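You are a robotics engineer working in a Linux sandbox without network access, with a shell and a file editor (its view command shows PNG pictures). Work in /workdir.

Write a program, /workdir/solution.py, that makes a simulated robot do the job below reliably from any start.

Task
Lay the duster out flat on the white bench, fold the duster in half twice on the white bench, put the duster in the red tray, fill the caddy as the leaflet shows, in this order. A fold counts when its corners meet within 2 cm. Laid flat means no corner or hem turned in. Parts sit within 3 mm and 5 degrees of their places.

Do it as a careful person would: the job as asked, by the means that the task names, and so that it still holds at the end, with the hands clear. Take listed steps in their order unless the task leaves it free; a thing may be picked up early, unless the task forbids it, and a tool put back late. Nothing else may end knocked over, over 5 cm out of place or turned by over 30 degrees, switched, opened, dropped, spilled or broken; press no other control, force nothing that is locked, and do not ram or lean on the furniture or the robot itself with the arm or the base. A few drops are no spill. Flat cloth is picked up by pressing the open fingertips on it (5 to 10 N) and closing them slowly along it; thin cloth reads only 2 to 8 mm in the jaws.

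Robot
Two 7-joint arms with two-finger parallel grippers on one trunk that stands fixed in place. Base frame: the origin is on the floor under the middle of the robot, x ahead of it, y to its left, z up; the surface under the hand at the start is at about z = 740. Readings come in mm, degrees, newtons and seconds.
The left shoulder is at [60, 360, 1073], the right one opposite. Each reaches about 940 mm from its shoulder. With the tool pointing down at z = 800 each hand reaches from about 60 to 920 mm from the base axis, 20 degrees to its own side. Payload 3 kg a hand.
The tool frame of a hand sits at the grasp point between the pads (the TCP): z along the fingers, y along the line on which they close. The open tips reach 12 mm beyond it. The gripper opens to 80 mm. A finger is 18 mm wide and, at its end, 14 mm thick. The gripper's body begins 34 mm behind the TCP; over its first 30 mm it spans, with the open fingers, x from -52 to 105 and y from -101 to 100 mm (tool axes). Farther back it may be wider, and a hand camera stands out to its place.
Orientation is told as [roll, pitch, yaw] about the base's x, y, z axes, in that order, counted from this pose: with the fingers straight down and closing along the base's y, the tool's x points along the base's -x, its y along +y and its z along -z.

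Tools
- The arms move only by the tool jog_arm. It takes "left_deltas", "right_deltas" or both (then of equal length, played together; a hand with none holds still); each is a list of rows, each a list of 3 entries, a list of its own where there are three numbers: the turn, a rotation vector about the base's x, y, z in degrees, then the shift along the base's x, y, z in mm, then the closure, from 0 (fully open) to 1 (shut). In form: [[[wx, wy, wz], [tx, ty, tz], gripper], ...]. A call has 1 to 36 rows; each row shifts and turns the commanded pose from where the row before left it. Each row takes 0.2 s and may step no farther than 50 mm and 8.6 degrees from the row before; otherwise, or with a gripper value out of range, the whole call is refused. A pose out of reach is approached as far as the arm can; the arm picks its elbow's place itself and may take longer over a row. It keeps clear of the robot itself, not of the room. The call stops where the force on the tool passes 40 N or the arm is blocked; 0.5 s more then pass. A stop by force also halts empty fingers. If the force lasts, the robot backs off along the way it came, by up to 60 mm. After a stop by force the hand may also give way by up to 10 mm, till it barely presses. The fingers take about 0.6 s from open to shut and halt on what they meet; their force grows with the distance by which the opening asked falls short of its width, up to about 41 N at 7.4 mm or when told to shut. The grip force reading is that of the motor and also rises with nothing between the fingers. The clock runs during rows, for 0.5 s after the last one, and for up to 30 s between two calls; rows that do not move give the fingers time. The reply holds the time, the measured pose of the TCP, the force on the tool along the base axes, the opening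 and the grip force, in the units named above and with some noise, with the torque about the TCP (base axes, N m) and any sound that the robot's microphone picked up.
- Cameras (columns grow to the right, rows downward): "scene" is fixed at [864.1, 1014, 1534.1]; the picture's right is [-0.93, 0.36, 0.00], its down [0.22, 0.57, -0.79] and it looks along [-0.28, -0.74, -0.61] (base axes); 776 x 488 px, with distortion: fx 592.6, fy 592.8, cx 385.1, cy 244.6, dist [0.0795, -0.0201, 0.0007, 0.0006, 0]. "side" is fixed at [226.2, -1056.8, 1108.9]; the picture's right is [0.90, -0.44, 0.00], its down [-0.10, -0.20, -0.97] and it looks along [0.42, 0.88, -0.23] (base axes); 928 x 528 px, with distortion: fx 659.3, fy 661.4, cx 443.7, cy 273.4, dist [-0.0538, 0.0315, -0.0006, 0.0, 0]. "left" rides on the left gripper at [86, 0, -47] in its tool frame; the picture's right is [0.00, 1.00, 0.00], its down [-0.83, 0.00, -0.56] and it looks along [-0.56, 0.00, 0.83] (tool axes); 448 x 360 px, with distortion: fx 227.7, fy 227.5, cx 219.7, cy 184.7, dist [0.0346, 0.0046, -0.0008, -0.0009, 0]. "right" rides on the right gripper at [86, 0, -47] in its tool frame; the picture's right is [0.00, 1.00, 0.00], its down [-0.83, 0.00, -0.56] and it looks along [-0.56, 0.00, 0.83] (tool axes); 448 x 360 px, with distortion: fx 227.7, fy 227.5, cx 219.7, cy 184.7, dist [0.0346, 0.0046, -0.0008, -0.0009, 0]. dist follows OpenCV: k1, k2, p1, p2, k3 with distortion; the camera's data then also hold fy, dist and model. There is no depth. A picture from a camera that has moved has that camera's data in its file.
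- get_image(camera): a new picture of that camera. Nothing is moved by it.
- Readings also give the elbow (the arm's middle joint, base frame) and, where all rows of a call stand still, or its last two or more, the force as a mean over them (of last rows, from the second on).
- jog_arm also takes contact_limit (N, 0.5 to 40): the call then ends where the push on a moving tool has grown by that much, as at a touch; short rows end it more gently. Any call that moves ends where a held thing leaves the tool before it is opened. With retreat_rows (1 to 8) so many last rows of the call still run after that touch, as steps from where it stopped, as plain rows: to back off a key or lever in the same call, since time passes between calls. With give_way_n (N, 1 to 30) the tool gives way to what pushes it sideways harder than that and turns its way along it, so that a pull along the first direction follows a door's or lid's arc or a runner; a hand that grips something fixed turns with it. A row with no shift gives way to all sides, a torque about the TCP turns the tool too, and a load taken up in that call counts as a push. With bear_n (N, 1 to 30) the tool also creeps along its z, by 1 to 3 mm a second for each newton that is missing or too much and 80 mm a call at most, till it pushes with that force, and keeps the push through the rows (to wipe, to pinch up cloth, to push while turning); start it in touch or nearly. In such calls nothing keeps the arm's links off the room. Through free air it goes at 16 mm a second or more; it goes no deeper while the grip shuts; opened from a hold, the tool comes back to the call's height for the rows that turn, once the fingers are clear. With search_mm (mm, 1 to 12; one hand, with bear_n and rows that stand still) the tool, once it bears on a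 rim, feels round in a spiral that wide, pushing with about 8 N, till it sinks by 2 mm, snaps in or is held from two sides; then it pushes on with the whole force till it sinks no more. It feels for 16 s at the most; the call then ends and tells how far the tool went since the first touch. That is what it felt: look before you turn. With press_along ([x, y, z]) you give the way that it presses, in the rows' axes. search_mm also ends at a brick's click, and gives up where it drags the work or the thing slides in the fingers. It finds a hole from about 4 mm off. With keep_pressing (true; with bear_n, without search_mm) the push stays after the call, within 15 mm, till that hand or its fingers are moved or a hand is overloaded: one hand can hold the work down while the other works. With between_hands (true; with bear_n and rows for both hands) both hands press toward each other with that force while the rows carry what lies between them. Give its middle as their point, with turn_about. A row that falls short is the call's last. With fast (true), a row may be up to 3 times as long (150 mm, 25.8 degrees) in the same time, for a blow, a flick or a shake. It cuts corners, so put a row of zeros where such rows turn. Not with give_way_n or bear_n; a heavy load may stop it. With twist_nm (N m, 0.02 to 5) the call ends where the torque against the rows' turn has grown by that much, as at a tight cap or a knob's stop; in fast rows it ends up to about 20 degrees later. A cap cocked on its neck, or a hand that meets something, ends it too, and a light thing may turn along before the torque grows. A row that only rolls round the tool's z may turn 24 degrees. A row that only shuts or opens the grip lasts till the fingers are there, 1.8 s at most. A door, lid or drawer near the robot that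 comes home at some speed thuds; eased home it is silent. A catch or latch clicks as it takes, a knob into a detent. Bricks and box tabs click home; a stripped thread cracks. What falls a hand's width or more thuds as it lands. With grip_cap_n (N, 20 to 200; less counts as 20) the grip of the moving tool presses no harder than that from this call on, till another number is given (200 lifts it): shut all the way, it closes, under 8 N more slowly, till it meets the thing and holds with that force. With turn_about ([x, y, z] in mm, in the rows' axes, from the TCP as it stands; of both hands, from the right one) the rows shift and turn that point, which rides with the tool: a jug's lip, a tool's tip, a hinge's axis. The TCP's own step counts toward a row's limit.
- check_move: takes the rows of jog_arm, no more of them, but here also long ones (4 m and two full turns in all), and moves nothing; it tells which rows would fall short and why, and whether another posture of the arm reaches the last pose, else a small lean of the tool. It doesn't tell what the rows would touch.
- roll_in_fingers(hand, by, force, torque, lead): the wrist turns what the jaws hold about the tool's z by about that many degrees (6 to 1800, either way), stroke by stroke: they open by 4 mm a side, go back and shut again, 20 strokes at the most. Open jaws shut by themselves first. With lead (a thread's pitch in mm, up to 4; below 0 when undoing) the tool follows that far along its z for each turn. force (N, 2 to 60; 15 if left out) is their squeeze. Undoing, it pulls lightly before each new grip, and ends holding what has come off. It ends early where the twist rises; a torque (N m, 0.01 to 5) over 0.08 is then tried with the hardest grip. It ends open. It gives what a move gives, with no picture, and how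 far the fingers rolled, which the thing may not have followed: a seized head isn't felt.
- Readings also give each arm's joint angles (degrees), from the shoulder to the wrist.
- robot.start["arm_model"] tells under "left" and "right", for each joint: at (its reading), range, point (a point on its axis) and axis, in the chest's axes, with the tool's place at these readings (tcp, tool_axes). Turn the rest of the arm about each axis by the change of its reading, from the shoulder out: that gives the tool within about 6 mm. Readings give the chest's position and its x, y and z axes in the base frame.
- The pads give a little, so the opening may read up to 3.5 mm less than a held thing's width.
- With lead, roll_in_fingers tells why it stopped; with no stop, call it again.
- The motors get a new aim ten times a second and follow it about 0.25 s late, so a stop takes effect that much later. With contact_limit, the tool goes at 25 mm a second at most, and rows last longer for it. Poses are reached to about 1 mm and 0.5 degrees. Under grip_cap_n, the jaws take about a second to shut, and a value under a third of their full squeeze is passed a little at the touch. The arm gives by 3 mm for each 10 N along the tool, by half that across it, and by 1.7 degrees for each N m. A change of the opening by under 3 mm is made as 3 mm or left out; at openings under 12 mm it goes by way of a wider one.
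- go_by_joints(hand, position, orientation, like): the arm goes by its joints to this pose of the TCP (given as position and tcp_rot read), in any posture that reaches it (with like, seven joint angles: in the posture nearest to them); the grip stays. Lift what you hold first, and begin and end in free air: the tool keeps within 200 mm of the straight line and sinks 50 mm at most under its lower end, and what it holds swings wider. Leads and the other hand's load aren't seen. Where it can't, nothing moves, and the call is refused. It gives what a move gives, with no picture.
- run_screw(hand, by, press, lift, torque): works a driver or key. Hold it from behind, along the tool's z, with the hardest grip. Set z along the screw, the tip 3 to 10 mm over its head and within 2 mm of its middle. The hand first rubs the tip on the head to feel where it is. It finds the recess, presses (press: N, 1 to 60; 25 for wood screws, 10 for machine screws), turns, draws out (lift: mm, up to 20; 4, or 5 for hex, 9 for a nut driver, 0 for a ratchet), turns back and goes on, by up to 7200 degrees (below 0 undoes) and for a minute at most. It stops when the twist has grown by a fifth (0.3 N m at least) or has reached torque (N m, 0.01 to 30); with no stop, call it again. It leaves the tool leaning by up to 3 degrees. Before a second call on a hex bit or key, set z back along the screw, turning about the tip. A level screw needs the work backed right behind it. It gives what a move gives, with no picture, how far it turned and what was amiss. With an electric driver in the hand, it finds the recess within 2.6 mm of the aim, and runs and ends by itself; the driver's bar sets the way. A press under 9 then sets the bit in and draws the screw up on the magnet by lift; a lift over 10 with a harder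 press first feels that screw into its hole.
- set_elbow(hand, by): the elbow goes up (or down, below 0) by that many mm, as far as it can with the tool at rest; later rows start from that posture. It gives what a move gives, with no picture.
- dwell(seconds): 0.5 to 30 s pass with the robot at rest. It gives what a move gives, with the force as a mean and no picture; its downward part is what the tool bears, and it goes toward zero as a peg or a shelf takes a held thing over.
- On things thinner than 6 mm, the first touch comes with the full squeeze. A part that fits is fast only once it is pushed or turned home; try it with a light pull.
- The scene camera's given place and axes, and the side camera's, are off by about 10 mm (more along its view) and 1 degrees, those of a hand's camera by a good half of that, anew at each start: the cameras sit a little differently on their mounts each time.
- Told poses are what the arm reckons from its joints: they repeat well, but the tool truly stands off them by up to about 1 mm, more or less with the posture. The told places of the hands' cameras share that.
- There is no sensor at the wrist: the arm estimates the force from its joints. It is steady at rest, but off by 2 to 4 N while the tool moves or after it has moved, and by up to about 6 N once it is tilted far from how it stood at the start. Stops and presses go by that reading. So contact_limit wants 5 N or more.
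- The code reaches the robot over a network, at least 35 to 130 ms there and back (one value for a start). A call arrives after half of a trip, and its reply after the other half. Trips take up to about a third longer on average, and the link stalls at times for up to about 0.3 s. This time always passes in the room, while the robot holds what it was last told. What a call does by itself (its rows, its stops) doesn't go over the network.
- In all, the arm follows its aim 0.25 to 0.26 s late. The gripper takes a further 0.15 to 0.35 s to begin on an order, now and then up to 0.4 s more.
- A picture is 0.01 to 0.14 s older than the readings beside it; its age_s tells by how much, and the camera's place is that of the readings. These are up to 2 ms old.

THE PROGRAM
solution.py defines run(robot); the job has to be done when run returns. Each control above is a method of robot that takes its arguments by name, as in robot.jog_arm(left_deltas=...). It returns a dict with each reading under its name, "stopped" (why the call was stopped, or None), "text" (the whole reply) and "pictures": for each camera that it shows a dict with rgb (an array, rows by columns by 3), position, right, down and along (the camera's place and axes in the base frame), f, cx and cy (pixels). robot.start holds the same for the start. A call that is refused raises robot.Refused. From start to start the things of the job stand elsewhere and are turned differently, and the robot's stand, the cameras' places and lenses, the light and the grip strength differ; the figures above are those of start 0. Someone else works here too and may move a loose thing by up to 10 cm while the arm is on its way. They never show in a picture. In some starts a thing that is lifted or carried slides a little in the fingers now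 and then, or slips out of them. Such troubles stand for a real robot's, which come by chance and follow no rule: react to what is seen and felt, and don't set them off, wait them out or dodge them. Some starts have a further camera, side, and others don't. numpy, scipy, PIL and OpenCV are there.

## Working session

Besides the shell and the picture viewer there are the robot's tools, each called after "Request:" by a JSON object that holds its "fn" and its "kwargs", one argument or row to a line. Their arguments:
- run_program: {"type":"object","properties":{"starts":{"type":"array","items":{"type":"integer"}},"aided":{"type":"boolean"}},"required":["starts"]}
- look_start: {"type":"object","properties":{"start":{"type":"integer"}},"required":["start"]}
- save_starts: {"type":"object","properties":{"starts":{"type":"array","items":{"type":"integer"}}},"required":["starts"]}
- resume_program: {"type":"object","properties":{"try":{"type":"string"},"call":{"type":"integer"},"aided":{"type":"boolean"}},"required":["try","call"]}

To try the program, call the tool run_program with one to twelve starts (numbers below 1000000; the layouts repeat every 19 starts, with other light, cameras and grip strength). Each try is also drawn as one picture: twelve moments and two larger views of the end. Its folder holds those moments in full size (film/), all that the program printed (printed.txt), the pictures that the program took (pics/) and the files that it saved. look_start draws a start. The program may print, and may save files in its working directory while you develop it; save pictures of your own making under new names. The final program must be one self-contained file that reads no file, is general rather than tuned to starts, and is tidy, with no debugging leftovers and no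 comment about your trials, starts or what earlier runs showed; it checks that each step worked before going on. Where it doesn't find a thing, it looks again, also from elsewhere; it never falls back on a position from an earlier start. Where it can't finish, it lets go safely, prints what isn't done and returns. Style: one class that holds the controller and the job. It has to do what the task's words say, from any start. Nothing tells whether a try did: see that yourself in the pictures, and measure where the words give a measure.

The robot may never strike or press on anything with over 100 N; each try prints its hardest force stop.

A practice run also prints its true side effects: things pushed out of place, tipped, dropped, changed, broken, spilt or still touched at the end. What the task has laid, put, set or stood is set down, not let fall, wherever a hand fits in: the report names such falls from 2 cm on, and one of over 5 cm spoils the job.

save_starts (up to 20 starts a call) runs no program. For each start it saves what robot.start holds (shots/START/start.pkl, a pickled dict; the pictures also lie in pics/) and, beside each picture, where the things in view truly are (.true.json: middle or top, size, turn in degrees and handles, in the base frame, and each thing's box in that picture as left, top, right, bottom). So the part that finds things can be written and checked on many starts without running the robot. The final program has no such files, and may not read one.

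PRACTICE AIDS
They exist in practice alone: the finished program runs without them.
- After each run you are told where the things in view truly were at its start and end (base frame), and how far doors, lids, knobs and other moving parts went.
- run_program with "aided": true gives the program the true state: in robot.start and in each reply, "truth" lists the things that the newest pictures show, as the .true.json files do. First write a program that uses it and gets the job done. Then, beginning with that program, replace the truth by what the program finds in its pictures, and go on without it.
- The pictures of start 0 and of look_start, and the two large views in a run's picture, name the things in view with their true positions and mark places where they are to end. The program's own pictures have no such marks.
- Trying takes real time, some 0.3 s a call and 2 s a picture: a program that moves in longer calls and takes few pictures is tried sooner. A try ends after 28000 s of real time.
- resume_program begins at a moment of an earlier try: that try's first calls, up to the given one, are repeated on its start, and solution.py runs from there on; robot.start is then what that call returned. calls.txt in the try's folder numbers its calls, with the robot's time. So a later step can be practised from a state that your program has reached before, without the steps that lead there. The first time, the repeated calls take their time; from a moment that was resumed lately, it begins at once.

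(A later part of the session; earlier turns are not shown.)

```bash
cd /workdir; cat src/f_cloth.py
```

```text
    # ---------------------------------------------------------------- handling cloth

    @staticmethod
    def out_for(hand, place, closing):
        """The side for the camera, across the closing line, that leaves the wrist the most play."""
        out = np.cross(UP, unit(closing))
        return -out if out @ ray(heading(place - SHOULDER[hand]) + MID_YAW[hand]) > 0 else out

    def workable(self, hand, place, turn, opening=50):
        return (self.in_range(hand, place, turn) and place[0] > self.near_edge + 8 and place[1] > self.right_edge + 8 and
                self.clearance(at(place, TOUCH), turn, opening, self.skins('tray')) > 12 and
                self.clearance(at(place, TOUCH + 3), turn, opening, posed(TRAY_WALLS, self.things['tray'][1])) > 3)

    def unhindered(self, ways):
        """Whether the hands keep clear of everything that stands on the bench along their (place, turn) marks."""
        standing = self.skins('tray')
        return all(self.clearance(start[0] + (end[0] - start[0]) * share, end[1], 40, standing) > 12
                   for way in ways.values() for start, end in zip(way, way[1:]) for share in (0.33, 0.67, 1))

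    @staticmethod
    def descent(spots, opening=50):
        """The ways down to just over each hand's (place, turn, drift)."""
        return {h: [(at(place + at(turn[:, 0], 0) * 25 * (len(spots) - 1), 930), turn, 1 - opening / 80), (at(place, 830),), (place + (TOUCH + 24) * UP,)]
                for h, (place, turn, _) in spots.items()}

    def press(self, spots, opening, push):
        """Brings the fingertips down on the cloth until they bear on it; tells whether they got there."""
        self.move({h: self.risen(h, 930) for h in spots})
        if not self.move(self.descent(spots, opening), rest=2):
            return False
        wanted = {h: np.clip(self.load(h), -5, 5) + push for h in spots}
        self.move({h: [(place + (TOUCH + z) * UP,) for z in (7, 3, 0, -push / 5)] for h, (place, _, _) in spots.items()}, 9, rest=2)
        for _ in range(4):
            self.note('press', {h: (float(self.place(h)[2]), float(round(self.load(h) - wanted[h], 1))) for h in spots})
            if all(abs(self.load(h) - wanted[h]) < 2.5 for h in spots):
                break
            self.shift({h: UP * np.clip(0.38 * (self.load(h) - wanted[h]), -3, 2.5) for h in spots}, rest=2)
        return True

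    def pinch(self, spots, singly=(), least=0.8, push=8, opening=50):
        """Presses the open fingertips on the cloth and gathers it; each tool goes along its drift while it shuts.

        The hands in `singly` have to take one layer only, and all at least the width `least`. After a failure
        the next bite is made to differ."""
        self.fumbles += 1
        if not self.press(spots, opening, push):
            return False
        self.jog({h: [[[0, 0, 0], (drift / 6 * (k < 7)).tolist(), min(1.0, 1 - opening / 80 * (1 - k / 6))] for k in range(1, 10)]
                  for h, (_, _, drift) in spots.items()})
        if max(self.width(h) for h in spots) > 5:
            self.jaws(dict.fromkeys(spots, 0))
        self.move({h: (self.place(h) + 20 * UP, None, 1.0) for h in spots}, rest=1)
        self.note('pinched', {h: self.width(h) for h in spots}, singly)
        thick = any(self.width(h) > ONE_LAYER for h in singly)
        if all(self.width(h) > least for h in spots) and not thick:
            self.fumbles, self.bite = 0, 0
            return True
        self.bite += 3 * (self.bite < 8)
        self.stale += thick
        self.shift({h: -12 * UP for h in spots})
        self.let_go({h: -drift for h, (_, _, drift) in spots.items()}, opening - 6)
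        return False

    def smooth(self, corner, outward, dent):
        """Holds the cloth down with one finger while the other sweeps outward over a corner."""
        depth = np.clip(2 * dent + 28, 48, 78)
        opening = min(80.0, depth + 10)
        for veer in (0, 30, -30):
            way = ray(heading(outward) + veer)
            place = corner - way * depth
            spots = {'right': (place, tipped(facing(self.out_for('right', place, way)), way, -self.spare), STILL)}
            if (self.workable('right', place + way * opening / 2, spots['right'][1], opening) and self.in_range('right', *spots['right'][:2]) and
                    self.reachable(self.descent(spots, 0))):
                self.note('smooth', corner.round(), round(dent, 1), veer)
                if self.press(spots, 0, 6):
                    step = self.turn('right')[:, 1] * np.sign(self.turn('right')[:, 1] @ way) * opening / 16
                    self.jog({'right': [[[0, 0, 0], (step * (1 < k < 10)).tolist(), 1 - opening / 80 * min(1, k / 8)] for k in range(1, 11)]})
                return self.shift({'right': 60 * UP})

    def let_go(self, drifts, opening=44.0):
        self.jog({h: [[[0, 0, 0], (drift / 4 * (k < 5)).tolist(), 1 - opening / 80 * min(1, k / 4)] for k in range(1, 7)]
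                  for h, drift in drifts.items()})
        self.shift({h: 70 * UP for h in drifts})

    @staticmethod
    def line(left, right):
        """The middle, course and span of the line from the right hand to the left."""
        return (left + right) / 2, 100 + wrap(heading(left - right) - 100), gap(left, right)

    def carriage(self, left, right, stations, lean):
        """The ways that take both hands from these places through (middle, course, span) stations, cloth unstrained."""
        ways, last = {h: [] for h in HANDS}, self.line(left, right)
        for station in stations:
            for share in np.linspace(0, 1, 2 + int(abs(station[1] - last[1]) / 14))[1:]:
                middle, course, span = (a + (b - a) * share for a, b in zip(last, station))
                for hand, out in zip(HANDS, (ray(course), -ray(course))):
                    ways[hand].append((middle + out * span / 2, facing(out, lean)))
            last = station
        return ways

    def carry(self, stations, lean, step):
        done = self.move(self.carriage(self.place('left'), self.place('right'), stations, lean), step)
        return done and all(self.holds(h) for h in HANDS)

    def can_carry(self, spots, stations, lean):
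        ways = self.carriage(spots['left'][0], spots['right'][0], stations, lean)
        return self.reachable({h: down + ways[h] for h, down in self.descent(spots).items()})

    def trail(self, hand, top=1215.0):
        """Lets the duster hang from one hand and draws it over the bench, so that a corner trails."""
        here = self.place(hand)
        if hand == 'right' and gap(self.things['tray'][1], self.parking) < 40:
            start, end, out = self.zone + (-125, 135, 0), np.array([self.zone[0] + 105, self.right_edge + 60, 0]), ray(-50)
        else:
            start, end, out = self.zone + (-110, 60, 0), self.zone + (90, 90, 0), ACROSS if hand == 'left' else -ACROSS
        aside = at((here[0], min(here[1], self.zone[1] + 10)), max(here[2], 830))
        self.move({hand: [(aside,), (at(start + (40, -60, 0), top - 70), facing(out)), (at(start, top),)]}, rest=1)
        self.move({hand: [(at(start + (end - start) * share, z),) for share, z in ((0.05, top - 40), (0.4, top - 150), (0.88, 830), (1, 772))]}, 38)
        self.let_go({hand: STILL})
        return end

    def set_down(self):
        """Lays the duster on the bench with one hand after a two-handed carry has gone wrong."""
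        holder = next((h for h in ('right', 'left') if self.holds(h)), None)
        self.note('set_down', holder)
        for hand in HANDS:
            if hand != holder:
                self.jaws({hand: 50}, 2)
                self.move({hand: [self.risen(hand, 1000), REST[hand]]})
        if holder:
            self.trail(holder, 1130.0)

    # ---------------------------------------------------------------- laying the duster flat

    def draw_out(self, outline, last_hold):
        """Lifts the duster by the tip that lies farthest from `last_hold`; returns where it was let go, or None."""
        middle, holds = outline.mean(0), []
        for index in range(0, len(outline), 3):
            inward = unit(outline[np.linalg.norm(outline - outline[index], axis=1) < 60].mean(0) - outline[index] +
                          np.cross(UP, outline[(index + 8) % len(outline)] - outline[index - 8]) * 0.2)
            place = outline[index] + inward * (18 if self.fumbles % 2 else 40)
            if self.depth_in(outline, place + inward * 20) > 5:
                tip = outline[index]
                worth = gap(tip, middle) + 0.3 * (middle[1] - tip[1]) if last_hold is None else gap(tip, last_hold)
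                holds.append((worth + self.luck.uniform(0, 4 + 25 * self.fumbles), place, facing(self.out_for('right', place, inward)), inward * 25))
        for _, *spot in sorted(holds, key=lambda hold: -hold[0]):
            if self.workable('right', *spot[:2]) and self.reachable(self.descent({'right': spot})):
                self.note('draw_out', spot[0].round())
                return self.trail('right') if self.pinch({'right': spot}) else None
        return None

    def hand_spots(self, ends, inward, leans, opening=50):
        """The ways in which both hands can take hold at the left and right (point, margin, inset) ends of a line."""
        out, choices = unit(ends[0][0] - ends[1][0]), []
        for hand, (point, margin, inset, *_), way in zip(HANDS, ends, (out, -out)):
            place = point - way * margin + inward * (inset + 25 - opening / 2)
            choices.append([(place, facing(way, lean), inward * opening / 2) for lean in leans if self.workable(hand, place, facing(way, lean), opening)])
        return [dict(zip(HANDS, pair)) for pair in product(choices[0][:3], choices[1][:1] + choices[1][1:][-1:])]

    def inset(self):
        """How far inside a hem the hand takes hold; farther after a miss."""
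        return 4 + self.bite

    def whole_hems(self, outline):
        """Pairs of square corners that have a whole hem between them, each with its worth."""
        spread = self.spread(outline)
        corners = [c for c in self.corners(outline) if 62 < c['angle'] < 118 and spread > 0.44]
        for a, b in permutations(corners, 2):
            length, course = gap(a['tip'], b['tip']), heading(b['tip'] - a['tip'])
            between = np.roll(outline, -a['index'], 0)[:(b['index'] - a['index']) % len(outline)]
            skew = abs(wrap(heading(a['on']) - course)), abs(wrap(heading(-b['back']) - course))
            if SIDE - 50 < length < SIDE + 15 and max(skew) < 25 and np.abs(np.cross(ray(course), between - a['tip'])[:, 2]).max() < 32:
                flaws = sum(abs(c['angle'] - 90) / 2 + max(0, 70 - c['run']) / 4 + c['blunt'] for c in (a, b))
                inward = ray(course + 90)
                worth = 58 + 120 * max(0.0, spread - 0.7) - abs(length - SIDE) / 2 - sum(skew) / 2 - flaws + (10 if spread > 0.55 else 90) * (inward[0] - 1)
                for margin in (13, 45):
                    yield worth + self.luck.uniform(0, 14) - margin / 2, [(c['tip'], margin) + ((self.inset(), False) if spread > 0.55 else self.undo) for c in (a, b)], inward

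    def part_hems(self, outline):
        """Long straight edges that trailed when the duster was last laid; of two layers only one may be taken."""
        square, pointed = (20, self.inset() + 2, self.spread(outline) < 0.7), (25, 8, False)
        for corner in self.corners(outline):
            for way in (-1, 1):
                run, along, _ = self.straight(outline, corner['index'], way, SIDE + 40, 10)
                inward = np.cross(UP, along * way)
                for length in np.arange(min(run, SIDE), 175 + square[0], -25.0) if inward[0] > 0.2 and run < SIDE + 25 else ():
                    last = corner['tip'] + along * length
                    holds = (pointed if corner['angle'] < 65 else square,
                             square if self.depth_in(outline, last - along * 45 + inward * 75) > 0 else pointed)
                    if square in holds:
                        yield length - 25 * along[1] + self.luck.uniform(0, 15 * self.fumbles), [(corner['tip'],) + holds[0], (last,) + holds[1]], inward

    def flanks(self, outline, head):
        """The head of the drawn-out duster, paired with spots where its sides bulge most."""
        head = outline[np.argmax(outline @ unit(head - outline.mean(0)))]
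        axis = unit(outline.mean(0) - head)
        for point in outline[::3]:
            if 250 < gap(point, head) < 335:
                off = np.cross(axis, point - head)[2]
                inward = np.cross(unit(point - head), UP) * np.sign(off)
                if self.depth_in(outline, point + unit(head - point) * 15 + inward * 35) > 5:
                    yield abs(off) + gap(point, head) / 10, [(head, 40, 0, False), (point, 15, 9, False)], inward

    def far_ends(self, outline):
        """Pairs of spots of the duster that lie far apart."""
        points = outline[::4]
        apart = np.triu(np.linalg.norm(points[:, None] - points[None], axis=2))
        for flat in np.argsort(-apart, axis=None)[:1500:3]:
            a, b = points[flat // len(points)], points[flat % len(points)]
            inside = min(self.depth_in(outline, p + unit(q - p) * 40) for p, q in ((a, b), (b, a)))
            if gap(a, b) > 270 and inside > 7:
                yield gap(a, b) + min(inside, 16), [(a, 40, 0, False), (b, 40, 0, False)], STILL

    def lay_route(self, span, reach):
        """Stations that draw the hanging duster over the bench's near edge and lay it down, and the hands' lean."""
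        end = self.zone[0] + reach
        begin = max(end - 430, 265)
        marks = [(begin, 1110), (begin + 25, 1010), (end - 105, 835), (end - 12, 784), (end + 3, 777), (end, TOUCH + 7)]
        for shift, lean in product((0, 20, -20, 35), (10, 20) if span > 205 else (20,)):
            y = self.zone[1] + shift - max(0.0, span - SIDE + 26) / 2
            way = [(np.array([x, y + span / 2, z]), facing(ACROSS, lean)) for x, z in marks]
            if self.workable('left', way[-1][0] + 8 * AHEAD, way[-1][1]) and self.unhindered({'left': way}):
                break
        else:
            y, lean = self.zone[1] + SIDE / 2 - 13 - max(span, 260) / 2, 20
        return [(np.array([x, y, z]), 90, span) for x, z in marks], lean

    def lay_out(self, holds, kind):
        """Lifts the duster in both hands by the best of these holds and lays it out; tells whether one was tried."""
        checks, reach = 0, 100 if kind == 'ends' else SIDE / 2 - 30
        for worth, ends, inward in sorted(holds, key=lambda hold: -hold[0]):
            ends = ends if 25 < heading(ends[0][0] - ends[1][0]) % 360 < 205 else ends[::-1]
            leans = (10, 0, 20, 26) if gap(ends[0][0], ends[1][0]) - ends[0][1] - ends[1][1] > 205 else (20,)
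            choices = self.hand_spots(ends, inward, leans) if worth > 0 and checks < 6 else []
            if not choices:
                continue
            spots = choices[0]
            middle, course, span = self.line(spots['left'][0], spots['right'][0])
            lift = [(at(middle + (self.zone - middle) * 0.4, 900), course, span), (at(self.zone - 60 * AHEAD, 1110), 90, span)]
            route, lean = self.lay_route(span, reach)
            checks += 1
            if not self.can_carry(spots, lift + route[:3] + route[-1:], lean):
                continue
            self.note('DO', kind, round(worth), [(e[0][:2].round().tolist(),) + e[1:3] for e in ends], 'lean', lean)
            if self.pinch(spots, [h for h, end in zip(HANDS, ends) if end[3]]):
                if self.carry(lift, lean, 45) and self.carry(*self.lay_route(self.take_up_slack(kind, ends), reach), 32):
                    self.laid(kind, ends)
                    self.let_go({h: 12 * AHEAD for h in HANDS})
                else:
                    self.set_down()
            return True
        return False

    def take_up_slack(self, kind, ends):
        """The span at which the hands lay the duster; unless they hold a whole hem, it is felt out."""
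        left, right = self.place('left'), self.place('right')
        if kind == 'hem':
            return SIDE - 4 - ends[0][1] - ends[1][1]
        pull = unit(left - right) * max(0.0, (400 if kind == 'ends' else SIDE + 5 - ends[0][1] - ends[1][1]) - gap(left, right)) / 2
        if np.linalg.norm(pull) > 3:
            self.shift({'left': pull, 'right': -pull}, step=5, contact_limit=5)
        self.note('stretched', round(gap(self.place('left'), self.place('right'))))
        return gap(self.place('left'), self.place('right')) - (6 if self.now['stopped'] else 0)

    def open_up(self, outline):
        """Makes the one move that best works the duster open; returns where it then lies."""
        spread = self.spread(outline)
        if not self.fumbles:
            self.stale = self.stale + 1 if spread < min(self.widest + 0.04, 0.8) else 0
        self.widest = max(self.widest, spread)
        self.note('spread %.2f' % spread, 'stale', self.stale, 'draws', self.draws, 'fumbles', self.fumbles)
        if self.fumbles > 5:
            tried = False
        elif self.draws:
            long = np.linalg.norm(outline - self.last_hold, axis=1).max() > 390
            tried = (self.draws > 1 or long) and (self.lay_out(self.flanks(outline, self.last_hold), 'ends') or
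                                                  self.lay_out(self.far_ends(outline), 'ends'))
        else:
            tried = spread > 0.38 and self.stale < 2 and (self.lay_out(self.whole_hems(outline), 'hem') or
                                                          self.lay_out(self.part_hems(outline), 'edge') or
                                                          self.lay_out(self.far_ends(outline), 'ends'))
        if not tried:
            end = self.draw_out(outline, self.last_hold)
            if end is not None:
                self.last_hold, self.draws, self.widest = end, self.draws + 1, 0.0
                return self.zone - 70 * ACROSS
        elif not self.fumbles:
            self.last_hold, self.draws = self.zone + 250 * AHEAD, 0
            return self.zone
        return outline.mean(0)

    # ---------------------------------------------------------------- folding and stowing

    @staticmethod
    def side_first(box, way):
        """The box's corners, counter-clockwise, beginning with the side that faces `way`."""
        return np.roll(box, -np.argmax((box + np.roll(box, -1, 0)) @ way), 0)

    @staticmethod
    def shear(box):
        """By how much the box's first diagonal is longer than its second."""
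        return gap(box[0], box[2]) - gap(box[1], box[3])

    def square_up(self, box):
        """Draws the shorter diagonal of the flat duster longer with a fingertip on each of its ends."""
        ends = sorted(box[1::2] if self.shear(box) > 0 else box[::2], key=lambda corner: -corner[1])
        way = unit(ends[0] - ends[1])
        spots = {h: (end - way * side * 32, facing(ACROSS * side, 6), way * side) for h, end, side in zip(HANDS, ends, (1, -1))}
        self.note('square_up', round(self.shear(box)), self.stretch)
        if all(self.workable(h, *spots[h][:2], 0) for h in HANDS) and self.reachable(self.descent(spots, 0)):
            if self.press(spots, 0, 6):
                self.shift({h: out * (abs(self.shear(box)) * self.stretch + 3) for h, (_, _, out) in spots.items()}, step=3, rest=1)
            self.shift({h: 60 * UP for h in HANDS})

    def slew(self, box, goal, angle):
        """Presses the open fingertips on the folded duster's middle and slides it, all layers as one, to `goal`, turned by `angle`."""
        middle, course = box.mean(0), heading(box[1] - box[0]) + 90
        turn = min((facing(ray(course + a)) for a in (0, 180)),
                   key=lambda turn: max(self.wound('right', middle, turn), self.wound('right', goal, spin(angle * UP) @ turn)))
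        self.note('slew', middle.round(), goal.round(), round(angle))
        if self.press({'right': (middle, turn, STILL)}, 80, 8):
            self.jog(self.rows({'right': (at(goal, self.place('right')[2]), spin(angle * UP) @ turn)}, 8, 6)[0])
        self.shift({'right': 70 * UP})

    def fold(self, box, folds):
        """Lays the far edge on the near one with both hands; tells whether that was tried."""
        far_right, far_left, near_left, near_right = self.side_first(box, AHEAD)
        inward, along = unit(near_left + near_right - far_left - far_right), unit(near_left - near_right)
        inset, push, least = self.inset() + self.deeper * folds, 8 + self.harder * folds, (0.8, self.thick)[folds]
        back = inward * (inset + self.short[folds]) - along * self.sidestep * self.shear(self.side_first(box, AHEAD)) * (not folds)
        goals = {'left': near_left - back - along * 13 - inward * -self.twist, 'right': near_right - back + along * 13 - inward * self.twist}

        def arc(hand, start, turn):
            way = goals[hand] - at(start, 0)
            return [(at(start + way * share, TOUCH + rise), tipped(turn, way, self.tilt * min(1.0, max(0.0, 2 * share - 1)))) for share, rise in self.arc]

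        ends = [(far_left, 13, inset), (far_right, 13, inset)]
        opening = 50 if self.hand_spots(ends, inward, self.leans[folds]) else 36
        for spots in self.hand_spots(ends, inward, self.leans[folds], opening):
            arcs = {h: arc(h, *spots[h][:2]) for h in HANDS}
            if not self.unhindered(arcs) or not self.reachable({h: down + arcs[h] for h, down in self.descent(spots).items()}):
                continue
            self.note('FOLDING', folds, 'inset', inset, 'push', push, 'opening', opening, 'lean %.0f' % np.linalg.norm(self.split('left', *spots['left'][:2])[0]), self.variant())
            if self.pinch(spots, least=least, push=push, opening=opening):
                self.laid('pinched', None)
                if self.move({h: arc(h, self.place(h), spots[h][1]) for h in HANDS}, 22) and all(self.holds(h) for h in HANDS):
                    self.laid('placed', None)
                    self.let_go({h: inward * 8 for h in HANDS}, 36)
                else:
                    self.set_down()
            return True
        self.note('NOFOLD', folds, box[:, :2].round().tolist())
        return False

    def examine(self, near, folds, level=0.0):
        """Looks at the duster; returns its outline and, if that is about right for so many folds, its corners and their dents."""
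        distance, height = VIEWS[folds]
        outline = self.see_duster(near, distance, height + level)
        box = self.frame(outline)
        if box is None:
            return outline, None, None
        sides, dents = self.flaws(outline, box, folds)
        self.note('sheet', box[:, :2].round().astype(int).tolist(), 'folds', folds, sides.round(), dents.round(1), 'shear', round(self.shear(box)), 'creases', self.creases(outline, height + level))
        return (outline, None, None) if np.abs(sides).max() > 26 or dents.max() > 32 else (outline, box, dents)

    def neat(self, outline, box, folds, level=0.0):
        """Whether the duster, as just seen, lies well with so many folds."""
        sides, dents = self.flaws(outline, box, folds)
        return np.abs(sides).max() < 11 and dents.max() < self.dent_limit[folds] and self.creases(outline, VIEWS[folds][1] + level) < self.crease_limit[folds]

    def smooth_corners(self, box, corners, dents):
        for k in corners:
            self.smooth(box[k], unit(box[k] - box[k - 1]) + unit(box[k] - box[k - 3]), dents[k])

    def tidy(self, near, folds):
        """Looks at the duster and smooths it; returns its outline and, if it lies well with so many folds, its corners."""
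        outline, box, dents = self.examine(near, folds)
        for rounds in range(1 if folds else 3):
            if box is None or (folds and self.fumbles):
                break
            rough = np.argsort(box @ (AHEAD - ACROSS * (folds - 1)))[:3 - folds] if folds else np.flatnonzero(dents > 6 + 3 * rounds)
            if len(rough) and rounds < 2:
                self.smooth_corners(box, rough, dents)
            elif abs(self.shear(box)) > self.shear_limit:
                self.square_up(box)
            else:
                break
            outline, box, dents = self.examine(box.mean(0), folds)
        return outline, box if box is not None and self.neat(outline, box, folds) else None

    def fold_twice(self, outline, box):
        """Folds the flat duster twice, checking each fold; returns its last outline and, if all went well, its corners."""
        for folds in (0, 1):
            if folds:
                crease = self.side_first(box, AHEAD)
                self.slew(box, self.zone + SIDE / 4 * ACROSS, wrap(-heading(crease[1] - crease[0])))
                outline, box, _ = self.examine(self.zone + SIDE / 4 * ACROSS, 1)
            while box is not None and self.fumbles < 4 and self.fold(box, folds):
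                self.draws, self.widest = 0, 0.0
                if not self.fumbles:
                    break
                outline, box = self.tidy(box.mean(0), folds)
            else:
                return outline, None
            outline, box = self.tidy(box.mean(0) - SIDE / 4 * AHEAD, folds + 1)
            if box is None:
                break
        return outline, box

    def fold_duster(self, near):
        """Works the duster open and folds it, over and over, until it lies well folded; returns its corners."""
        self.draws, self.widest, self.last_hold = 0, 0.0, None
        while self.moves_left:
            self.moves_left -= 1
            outline, box = self.tidy(near, 0)
            if box is not None:
                outline, box = self.fold_twice(outline, box)
            if box is not None:
                return box
            near = self.open_up(outline)
        raise GiveUp('the duster could not be laid flat and folded')

    def draw_in(self, packet):
        """Draws the packet by its closed corner over the tray's corner and into the tray."""
        tip = packet[np.argmax(packet @ (AHEAD - ACROSS))]
        outward = unit(tip - packet.mean(0))
        place = tip - outward * (20 + self.bite) + 2 * UP
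        turn = facing(self.out_for('right', place, outward))
        self.note('draw_in', tip.round(), self.stow_route)
        if self.pinch({'right': (place, turn, -outward * 25)}, push=12):
            tray = self.things['tray'][1]
            way, here = ray(tray[2] - 45), self.place('right')
            end, turn = at(tray, 0) + way * 72, spin(wrap(heading(way) - heading(outward)) * UP) @ turn
            self.move({'right': [(at(here + outward * 25, self.stow_route[0][1]),)] + [(at(end - way * back, z), turn) for back, z in self.stow_route]}, 20)
            self.let_go({'right': way * 8}, 36)

    def stow(self, packet):
        """Brings the tray and the packet corner to corner and lays the packet in it; tells whether it lies there well folded."""
        spot = np.array([self.zone[0] + 160, self.parking[1], 0])
        start = spot + (150 + SIDE / 4) * (ACROSS - AHEAD)
        self.slew(packet, start, wrap(-heading(packet[1] - packet[0]), 90))
        self.slide_tray(spot)
        self.laid('staged', start)
        for _ in range(4):
            packet = self.examine(start, 2)[1]
            if packet is None:
                return False
            self.draw_in(packet)
            if not self.fumbles:
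                outline, packet, _ = self.examine(spot, 2, FLOOR)
                return packet is not None and np.abs(outline - at(self.things['tray'][1], 0)).max() < 116 and self.neat(outline, packet, 2, FLOOR)
        return False
```

```bash
cd /workdir; cat src/a_head.py src/b_motion.py
```

```text
import math
from itertools import permutations, product, zip_longest

import cv2
import numpy as np
from scipy.optimize import least_squares
from scipy.spatial import cKDTree
from scipy.spatial.transform import Rotation

HANDS = ('left', 'right')
UP = np.array([0.0, 0.0, 1.0])
AHEAD = np.array([1.0, 0.0, 0.0])
ACROSS = np.array([0.0, 1.0, 0.0])
STILL = np.zeros(3)
FINGERS_DOWN = np.diag([-1.0, 1.0, -1.0])
SHOULDER = {'left': np.array([60.0, 360.0, 1073.0]), 'right': np.array([60.0, -360.0, 1073.0])}
MID_YAW = {'left': -45.0, 'right': 45.0}
CAMERA = np.array([86.0, 0.0, -47.0])
HAND_BOXES = [((-21, -102, -125), (21, 102, -34)), ((-53, -18, -110), (-21, 18, -46)),
              ((21, -17, -110), (110, 17, -49)), ((-70, -70, -230), (47, 70, -108))]
CLEAR_ROWS = 245
BENCH = 740.0
TOUCH = BENCH + 14.0
BENCH_DEPTH = 680.0
BENCH_WIDTH = 1180.0
SIDE = 333.0
SIZES = [(SIDE, SIDE), (SIDE, 165.0), (165.0, 165.0)]
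VIEWS = [(470.0, 2.0), (380.0, 5.0), (310.0, 9.0)]
ONE_LAYER = 3.05
TWO_LAYERS = 4.3
FLOOR = 4.0
RIM = 34.0


def unit(v):
    v = np.asarray(v, float)
    return v / (np.linalg.norm(v, axis=-1, keepdims=True) + 1e-12)


def at(p, z):
    return np.array([p[0], p[1], z], float)


def gap(a, b):
    return math.hypot(a[0] - b[0], a[1] - b[1])


def heading(v):
    return math.degrees(math.atan2(v[1], v[0]))


def ray(degrees):
    return np.array([math.cos(math.radians(degrees)), math.sin(math.radians(degrees)), 0.0])


def wrap(degrees, period=360.0):
    return (degrees + period / 2) % period - period / 2


def spin(vector):
    return Rotation.from_rotvec(np.array(vector, float), degrees=True).as_matrix()


def facing(out, lean=0.0):
    """Fingers down, the camera on the side `out`, the hand leaning that way by `lean`."""
    return tipped(spin((heading(out) - 180) * UP) @ FINGERS_DOWN, at(out, 0), lean)


def tipped(turn, way, degrees):
    """The hand's turn with its body leaning toward `way`."""
    return spin(np.cross(UP, unit(way)) * degrees) @ turn


def posed(points, pose):
    """Points of a thing that stands on the bench at pose (x, y, yaw)."""
    return points @ spin(pose[2] * UP).T + at(pose, BENCH)


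def evenly(points, spacing):
    """Evenly spaced points, counter-clockwise, along a closed line in the plane."""
    if cv2.contourArea(points.astype(np.float32), True) < 0:
        points = points[::-1]
    closed = np.vstack([points, points[:1]])
    run = np.r_[0, np.cumsum(np.linalg.norm(np.diff(closed, axis=0), axis=1))]
    marks = np.arange(spacing / 2, run[-1], spacing)
    return np.column_stack([np.interp(marks, run, closed[:, 0]), np.interp(marks, run, closed[:, 1]), np.zeros(len(marks))])


def tiers(top, *stack):
    """A thing made of tiers (height reached, length, breadth or 0 if round, tone) with the tone of its top.

    A tone is brightness, redness and yellowness against the bench. The result holds points that span the
    thing's hull, points that cover its skin, and marks: place, normal, tone and the area that each stands for."""
    hull, skin, marks, floor = [], [], [], 0.0
    for height, length, breadth, tone in stack:
        half = np.array([length, breadth or length, 0]) / 2
        if breadth:
            rim = [half * (x, y, 0) for x, y in ((1, 1), (-1, 1), (-1, -1), (1, -1))]
            faces = [(half * (ray(a) + ray(a + 90) * s), ray(a), abs(half @ ray(a + 90)) * 2 / 3) for a in range(0, 360, 90) for s in (-0.6, 0, 0.6)]
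        else:
            rim = [half * ray(a) for a in range(0, 360, 15)]
            faces = [(half * ray(a), ray(a), length * math.pi / 12) for a in range(0, 360, 30)]
        hull += [p + z * UP for p in rim for z in (floor, height)]
        count = max(1, round((height - floor) / 16))
        around = np.vstack([evenly(np.array(rim)[:, :2], 7 + length / 20), rim if breadth else rim[:1]])
        skin += [around + z * UP for z in np.linspace(height, floor, count, endpoint=False)]
        for z in floor + (np.arange(count) + 0.5) * (height - floor) / count:
            marks += [np.r_[p + z * UP, normal, tone, width * (height - floor) / count] for p, normal, width in faces]
        floor = height
    if length > 100:
        spots = [STILL] + [(x, y, 0) for x in np.linspace(-0.92, 0.92, 7) for y in (-0.88, 0, 0.88)]
    else:
        spots = [STILL] + [ray(a) * 0.55 for a in range(0, 360, 60)]
    lid = [np.r_[half * p + floor * UP, UP, top, 4 * half[0] * half[1] / len(spots)] for p in spots]
    skin += [around * share + floor * UP for share in ((0.25, 0.5, 0.75) if length > 100 else (0.4,))]
    return {'hull': np.array(hull), 'skin': np.vstack(skin), 'marks': np.array(lid + marks), 'height': floor,
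            'round': not stack[0][2], 'girth': stack[0][1], 'neck': length}


def stance(thing, tip=STILL, seated=False):
    """The thing turned by `tip` and set on the bench or in its pocket, ringed by marks that must not look like it."""
    turn = spin(tip)
    hull, marks = thing['hull'] @ turn.T, thing['marks'].copy()
    origin = -at((hull.max(0) + hull.min(0)) / 2, hull[:, 2].min() - FLOOR * seated)
    hull += origin
    marks[:, :3], marks[:, 3:6] = marks[:, :3] @ turn.T + origin, marks[:, 3:6] @ turn.T
    lit = np.maximum(marks[:, 5], 0) - thing['marks'][:, 5]
    marks[:, 6] += 0.5 * lit
    marks[:, 7:9] *= 1 + 0.3 * lit[:, None]
    marks = marks[marks[:, 2] >= RIM * seated]
    colour = np.hypot(marks[:, 7], marks[:, 8])
    tone = marks[np.argmax(colour + 0.1 * (marks[:, 5] > 0.7)), 6:9]
    outline = cv2.convexHull(hull[:, :2].astype(np.float32))[:, 0]
    outline = evenly(outline, cv2.arcLength(outline, True) / 20)
    outward = np.cross(unit(np.roll(outline, -1, 0) - np.roll(outline, 1, 0)), UP)
    ring = [np.r_[at(p + out * 9, hull[:, 2].max()), out, tone, -1] for p, out in zip(outline, outward)]
    upright = not np.any(tip)
    key = marks[np.hypot(marks[:, 0], marks[:, 1]) < 25]
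    return dict(thing, hull=hull, skin=thing['skin'] @ turn.T + origin, marks=np.vstack([marks] + ring * (not seated)),
                key=key[::1 + len(key) // 14], turn=turn, origin=origin, upright=upright,
                yaws=[0] if upright and thing['round'] else range(0, 180 if upright else 360, 15))


def leaflet():
    """The leaflet's leaning face about the orange disc in its plan view, with points that fill its bulk."""
    dark, paper, orange = (-1.3, 0, 0), (-0.05, 0.01, 0.02), (-0.6, 0.25, 0.22)
    spots = [(0, 35, orange), (-10, 35, orange), (10, 35, orange), (-214, 60, orange), (-57, 35, (-1.0, 0.22, 0.11)), (-228, 85, (-1.0, -0.08, -0.2))]
    spots += [(u, z, dark) for u, z in ((-75, 58), (-30, 58), (35, 58), (75, 58), (-75, 20), (75, 20), (-40, 99), (43, 99), (-160, 33))]
    spots += [(u, z, paper) for u, z in ((-95, 25), (-95, 90), (94, 25), (94, 90), (-40, 7), (50, 7), (-270, 15), (-125, 100))]
    marks = np.array([np.r_[u, 0.54 * z, z, 0, -0.88, 0.47, tone, 1] for u, z, tone in spots])
    face = [(u, 0.54 * z, z) for u in np.linspace(-312, 108, 22) for z in np.linspace(0, 265, 16)]
    prop = [(u, y, z) for u in (-312, 108) for y in np.linspace(0, 193, 9) for z in np.linspace(0, 265, 9) if y > 0.54 * z]
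    return {'marks': marks, 'key': marks[:1], 'skin': np.array(face + prop), 'yaws': range(-120, -59, 5)}


REST = {'left': (np.array([420.0, 230.0, 1080.0]), facing(ACROSS)), 'right': (np.array([430.0, -450.0, 1080.0]), facing(-ACROSS))}
TRAY = stance(tiers((-0.5, 0.31, 0.16), (24, 243, 243, (-0.9, 0.33, 0.17))))
TRAY_WALLS = TRAY['skin'][np.abs(TRAY['skin'][:, :2]).max(1) > 115]
CADDY = stance(tiers((-0.95, 0, -0.015), (34, 210, 128, (-1.5, 0, 0))))
LEAFLET = leaflet()
PARTS = {
    'loupe': tiers((-0.22, -0.048, -0.065), (40, 29, 0, (-0.55, 0, 0)), (58, 30, 0, (-1.25, 0, 0))),
    'can': tiers((-0.9, 0, 0), (64, 34, 0, (-1.05, -0.14, 0.04)), (76, 34, 0, (-0.9, -0.06, 0.02)),
                 (88, 34, 0, (-1.15, -0.16, 0.04)), (108, 30, 0, (-1.3, 0, 0))),
    'tube': tiers((0.2, 0, 0.01), (65, 26, 0, (-0.38, 0, 0.01)), (82, 26, 0, (-0.75, 0, 0)), (102, 27, 0, (-0.32, 0, 0.01))),
    'bottle': tiers((0.19, 0, 0.01), (82, 40, 0, (-0.9, -0.06, -0.16)), (105, 22, 0, (-0.4, 0, 0))),
    'pot': tiers((-0.24, 0.24, 0.24), (20, 44, 0, (-0.9, 0.2, 0.18)), (38, 44, 0, (-0.82, 0.1, 0.1)), (60, 45, 0, (-0.72, 0.26, 0.24))),
    'block': tiers((-0.68, 0.27, 0.15), (65, 44, 20, (-1.1, 0.24, 0.125))),
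    'brush': tiers((-0.2, 0.08, 0.19), (66, 30, 16, (-0.72, 0.075, 0.23)), (82, 27, 10, (-0.75, 0.09, 0.24))),
}
POCKETS = {'loupe': (79.2, 34), 'can': (27.5, 34), 'tube': (-22.5, 34), 'bottle': (-76, 34),
           'brush': (70, -34), 'pot': (0, -33.5), 'block': (-70, -34)}
UPRIGHT = {name: stance(part) for name, part in PARTS.items()}
LYING = {name: [stance(part, tip) for tip in [(0, 90, 0), (90, 0, 0)][:2 - part['round']]] for name, part in PARTS.items()}
SEATED = {name: stance(part, seated=True) for name, part in PARTS.items()}


class GiveUp(Exception):
    pass


class Job:
    def __init__(self, robot):
        self.robot = robot
        self.now = robot.start
        self.closure = {h: 0.0 if self.width(h) > 70 else 1 - self.width(h) / 80 for h in HANDS}
        self.mount = {h: np.zeros(6) for h in HANDS}
        self.things = {}
        self.misses = dict.fromkeys(PARTS, 0)
        self.near_edge = self.right_edge = self.zone = self.parking = self.tray_home = self.view = None
        self.last_hold, self.loose_side, self.widest, self.moves_left = None, -AHEAD, 0.0, 70
        self.draws = self.stale = self.fumbles = self.bite = 0
        self.luck = np.random.default_rng(0)

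    def note(self, *words):
        pass


    # ---------------------------------------------------------------- motion

    def place(self, hand):
        return np.array(self.now[hand + '_position'], float)

    def turn(self, hand):
        return Rotation.from_euler('xyz', self.now[hand + '_tcp_rot'], degrees=True).as_matrix() @ FINGERS_DOWN

    def width(self, hand):
        return float(self.now[hand + '_grip_width'])

    def load(self, hand):
        return float(self.now[hand + '_wrist_force'][2])

    def holds(self, hand):
        return self.closure[hand] > 0.99 and self.width(hand) > 0.8

    @staticmethod
    def split(hand, place, turn):
        """Tilt and yaw of a pose, the yaw counted so that the wrist never winds past its ends."""
        axis = np.cross(-UP, turn[:, 2])
        tilt = unit(axis) * math.degrees(math.atan2(np.linalg.norm(axis), -turn[2, 2]))
        middle = heading(place - SHOULDER[hand]) + MID_YAW[hand]
        return tilt, middle + wrap(heading(-(spin(-tilt) @ turn)[:, 0]) - middle)

    def wound(self, hand, place, turn):
        """How many degrees the wrist stands from the middle of its range at this pose."""
        return abs(self.split(hand, place, turn)[1] - heading(place - SHOULDER[hand]) - MID_YAW[hand])

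    def rows(self, ways, step, swing=8.3):
        """Rows along straight legs through (place, turn, closure) marks; None keeps a value."""
        ways = {h: w if isinstance(w, list) else [w] for h, w in ways.items()}
        last = {h: (self.place(h), self.turn(h), self.closure[h]) for h in ways}
        rows = {h: [] for h in ways}
        for marks in zip_longest(*ways.values(), fillvalue=()):
            legs, count = {}, 1
            for hand, mark in zip(ways, marks):
                start = last[hand]
                end = tuple(s if m is None else m for m, s in zip(mark + (None,) * 3, start))
                (tilt0, yaw0), (tilt1, yaw1) = self.split(hand, *start[:2]), self.split(hand, *end[:2])
                legs[hand] = (start, end, tilt0, yaw0, tilt1, yaw1)
                angle = math.hypot(np.linalg.norm(tilt1 - tilt0) + 0.3 * abs(yaw1 - yaw0), yaw1 - yaw0)
                count = max(count, math.ceil(np.linalg.norm(end[0] - start[0]) / step), math.ceil(angle / swing))
            for hand, (start, end, tilt0, yaw0, tilt1, yaw1) in legs.items():
                before = start[1]
                for share in np.arange(1, count + 1) / count:
                    turn = spin(tilt0 + (tilt1 - tilt0) * share) @ spin((yaw0 + (yaw1 - yaw0) * share) * UP) @ FINGERS_DOWN
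                    rows[hand].append([Rotation.from_matrix(turn @ before.T).as_rotvec(degrees=True).tolist(),
                                       ((end[0] - start[0]) / count).tolist(),
                                       float(start[2] + (end[2] - start[2]) * share)])
                    before = turn
                last[hand] = end
        return rows, last

    def jog(self, rows, **options):
        """Plays rows; tells whether they ran to their end."""
        for first in range(0, len(next(iter(rows.values()))), 36):
            part = {h: r[first:first + 36] for h, r in rows.items()}
            self.now = self.robot.jog_arm(**{h + '_deltas': r for h, r in part.items()}, **options)
            for hand, played in part.items():
                self.closure[hand] = played[-1][2]
            if self.now['stopped']:
                self.note('STOP', self.now['stopped'][:90], self.place(hand).round(), self.now[hand + '_wrist_force'])
                return False
        return True

    def move(self, ways, step=45.0, rest=0, **options):
        """Moves the hands together through their marks; tells whether they all arrived."""
        rows, goal = self.rows(ways, step)
        for hand in rows:
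            rows[hand] += [[[0, 0, 0], [0, 0, 0], float(goal[hand][2])]] * rest
        if not self.jog(rows, **options):
            return False
        arrived = all(np.linalg.norm(self.place(h) - goal[h][0]) < 9 and
                      Rotation.from_matrix(self.turn(h) @ goal[h][1].T).magnitude() < 0.06 for h in rows)
        self.note(*(() if arrived else ('SHORT', {h: (self.place(h).round().tolist(), goal[h][0].round().tolist()) for h in rows}, [t[t.find('row'):][:150] for t in self.now['text'].split('\n') if 'out of reach' in t])))
        return arrived

    def reachable(self, ways):
        rows = self.rows(ways, 300.0, 50.0)[0]
        try:
            text = self.robot.check_move(**{h + '_deltas': r[:36] for h, r in rows.items()})['text']
        except self.robot.Refused:
            return False
        self.note(*(('NOREACH', text[:170]) if 'fall short' in text else ()))
        return 'fall short' not in text

    def shift(self, steps, **options):
        return self.move({h: (self.place(h) + s,) for h, s in steps.items()}, **options)

    def jaws(self, widths, count=1, **options):
        return self.jog({h: [[[0, 0, 0], [0, 0, 0], 1 - w / 80]] * count for h, w in widths.items()}, **options)

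    def risen(self, hand, level):
        return (at(self.place(hand), max(self.place(hand)[2], level)),)

    def unwind(self, hand):
        """Brings an arm whose elbow or wrist has wandered off back to its plain posture, at its resting place."""
        joints = self.now[hand + '_joint angles']
        self.note(hand, 'joints', np.round(joints).tolist())
        if max(abs(joints[2]), abs(joints[4])) < 50:
            return
        place, turn = REST[hand]
        side = 1 if hand == 'right' else -1
        bearing, yaw = heading(place - SHOULDER[hand]), self.split(hand, place, turn)[1]
        self.move({hand: self.risen(hand, 1080)})
        try:
            self.now = self.robot.go_by_joints(hand=hand, position=place.tolist(),
                                               orientation=Rotation.from_matrix(turn @ FINGERS_DOWN).as_euler('xyz', degrees=True).tolist(),
                                               like=[side * bearing, -20, 0, 135, 0, 65, side * (bearing - yaw)])
        except self.robot.Refused:
            self.move({hand: REST[hand]})
        self.note(hand, 'unwound', np.round(self.now[hand + '_joint angles']).tolist())

    def skins(self, *left_out):
        return np.vstack([posed(thing['skin'], pose) for name, (thing, pose) in self.things.items() if name not in left_out])

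    @staticmethod
    def clearance(place, turn, opening, points, fingers=1.0):
        """The least distance between a hand at this pose and these points or the bench; the fingers' is weighted."""
        jaw = opening / 2
        boxes = HAND_BOXES + [((-9, -jaw - 15, -12), (9, jaw + 15, 12)), ((-11, -jaw - 25, -34), (11, jaw + 25, -12))]
        local = (points - place) @ turn
        local = local[np.abs(local).max(1) < 300]
        least = min(weight * np.linalg.norm(np.maximum(0, np.maximum(low - local, local - high)), axis=1).min(initial=100)
                    for (low, high), weight in zip(boxes, (1, 1, 1, 1, fingers, fingers)))
        return min(least, min(place[2] + np.minimum(low * turn[2], high * turn[2]).sum() for low, high in HAND_BOXES) - BENCH + 10)

    @staticmethod
    def in_range(hand, place, turn):
        return 260 < np.linalg.norm((place - 207 * turn[:, 2] - SHOULDER[hand])[:2]) < 786
```

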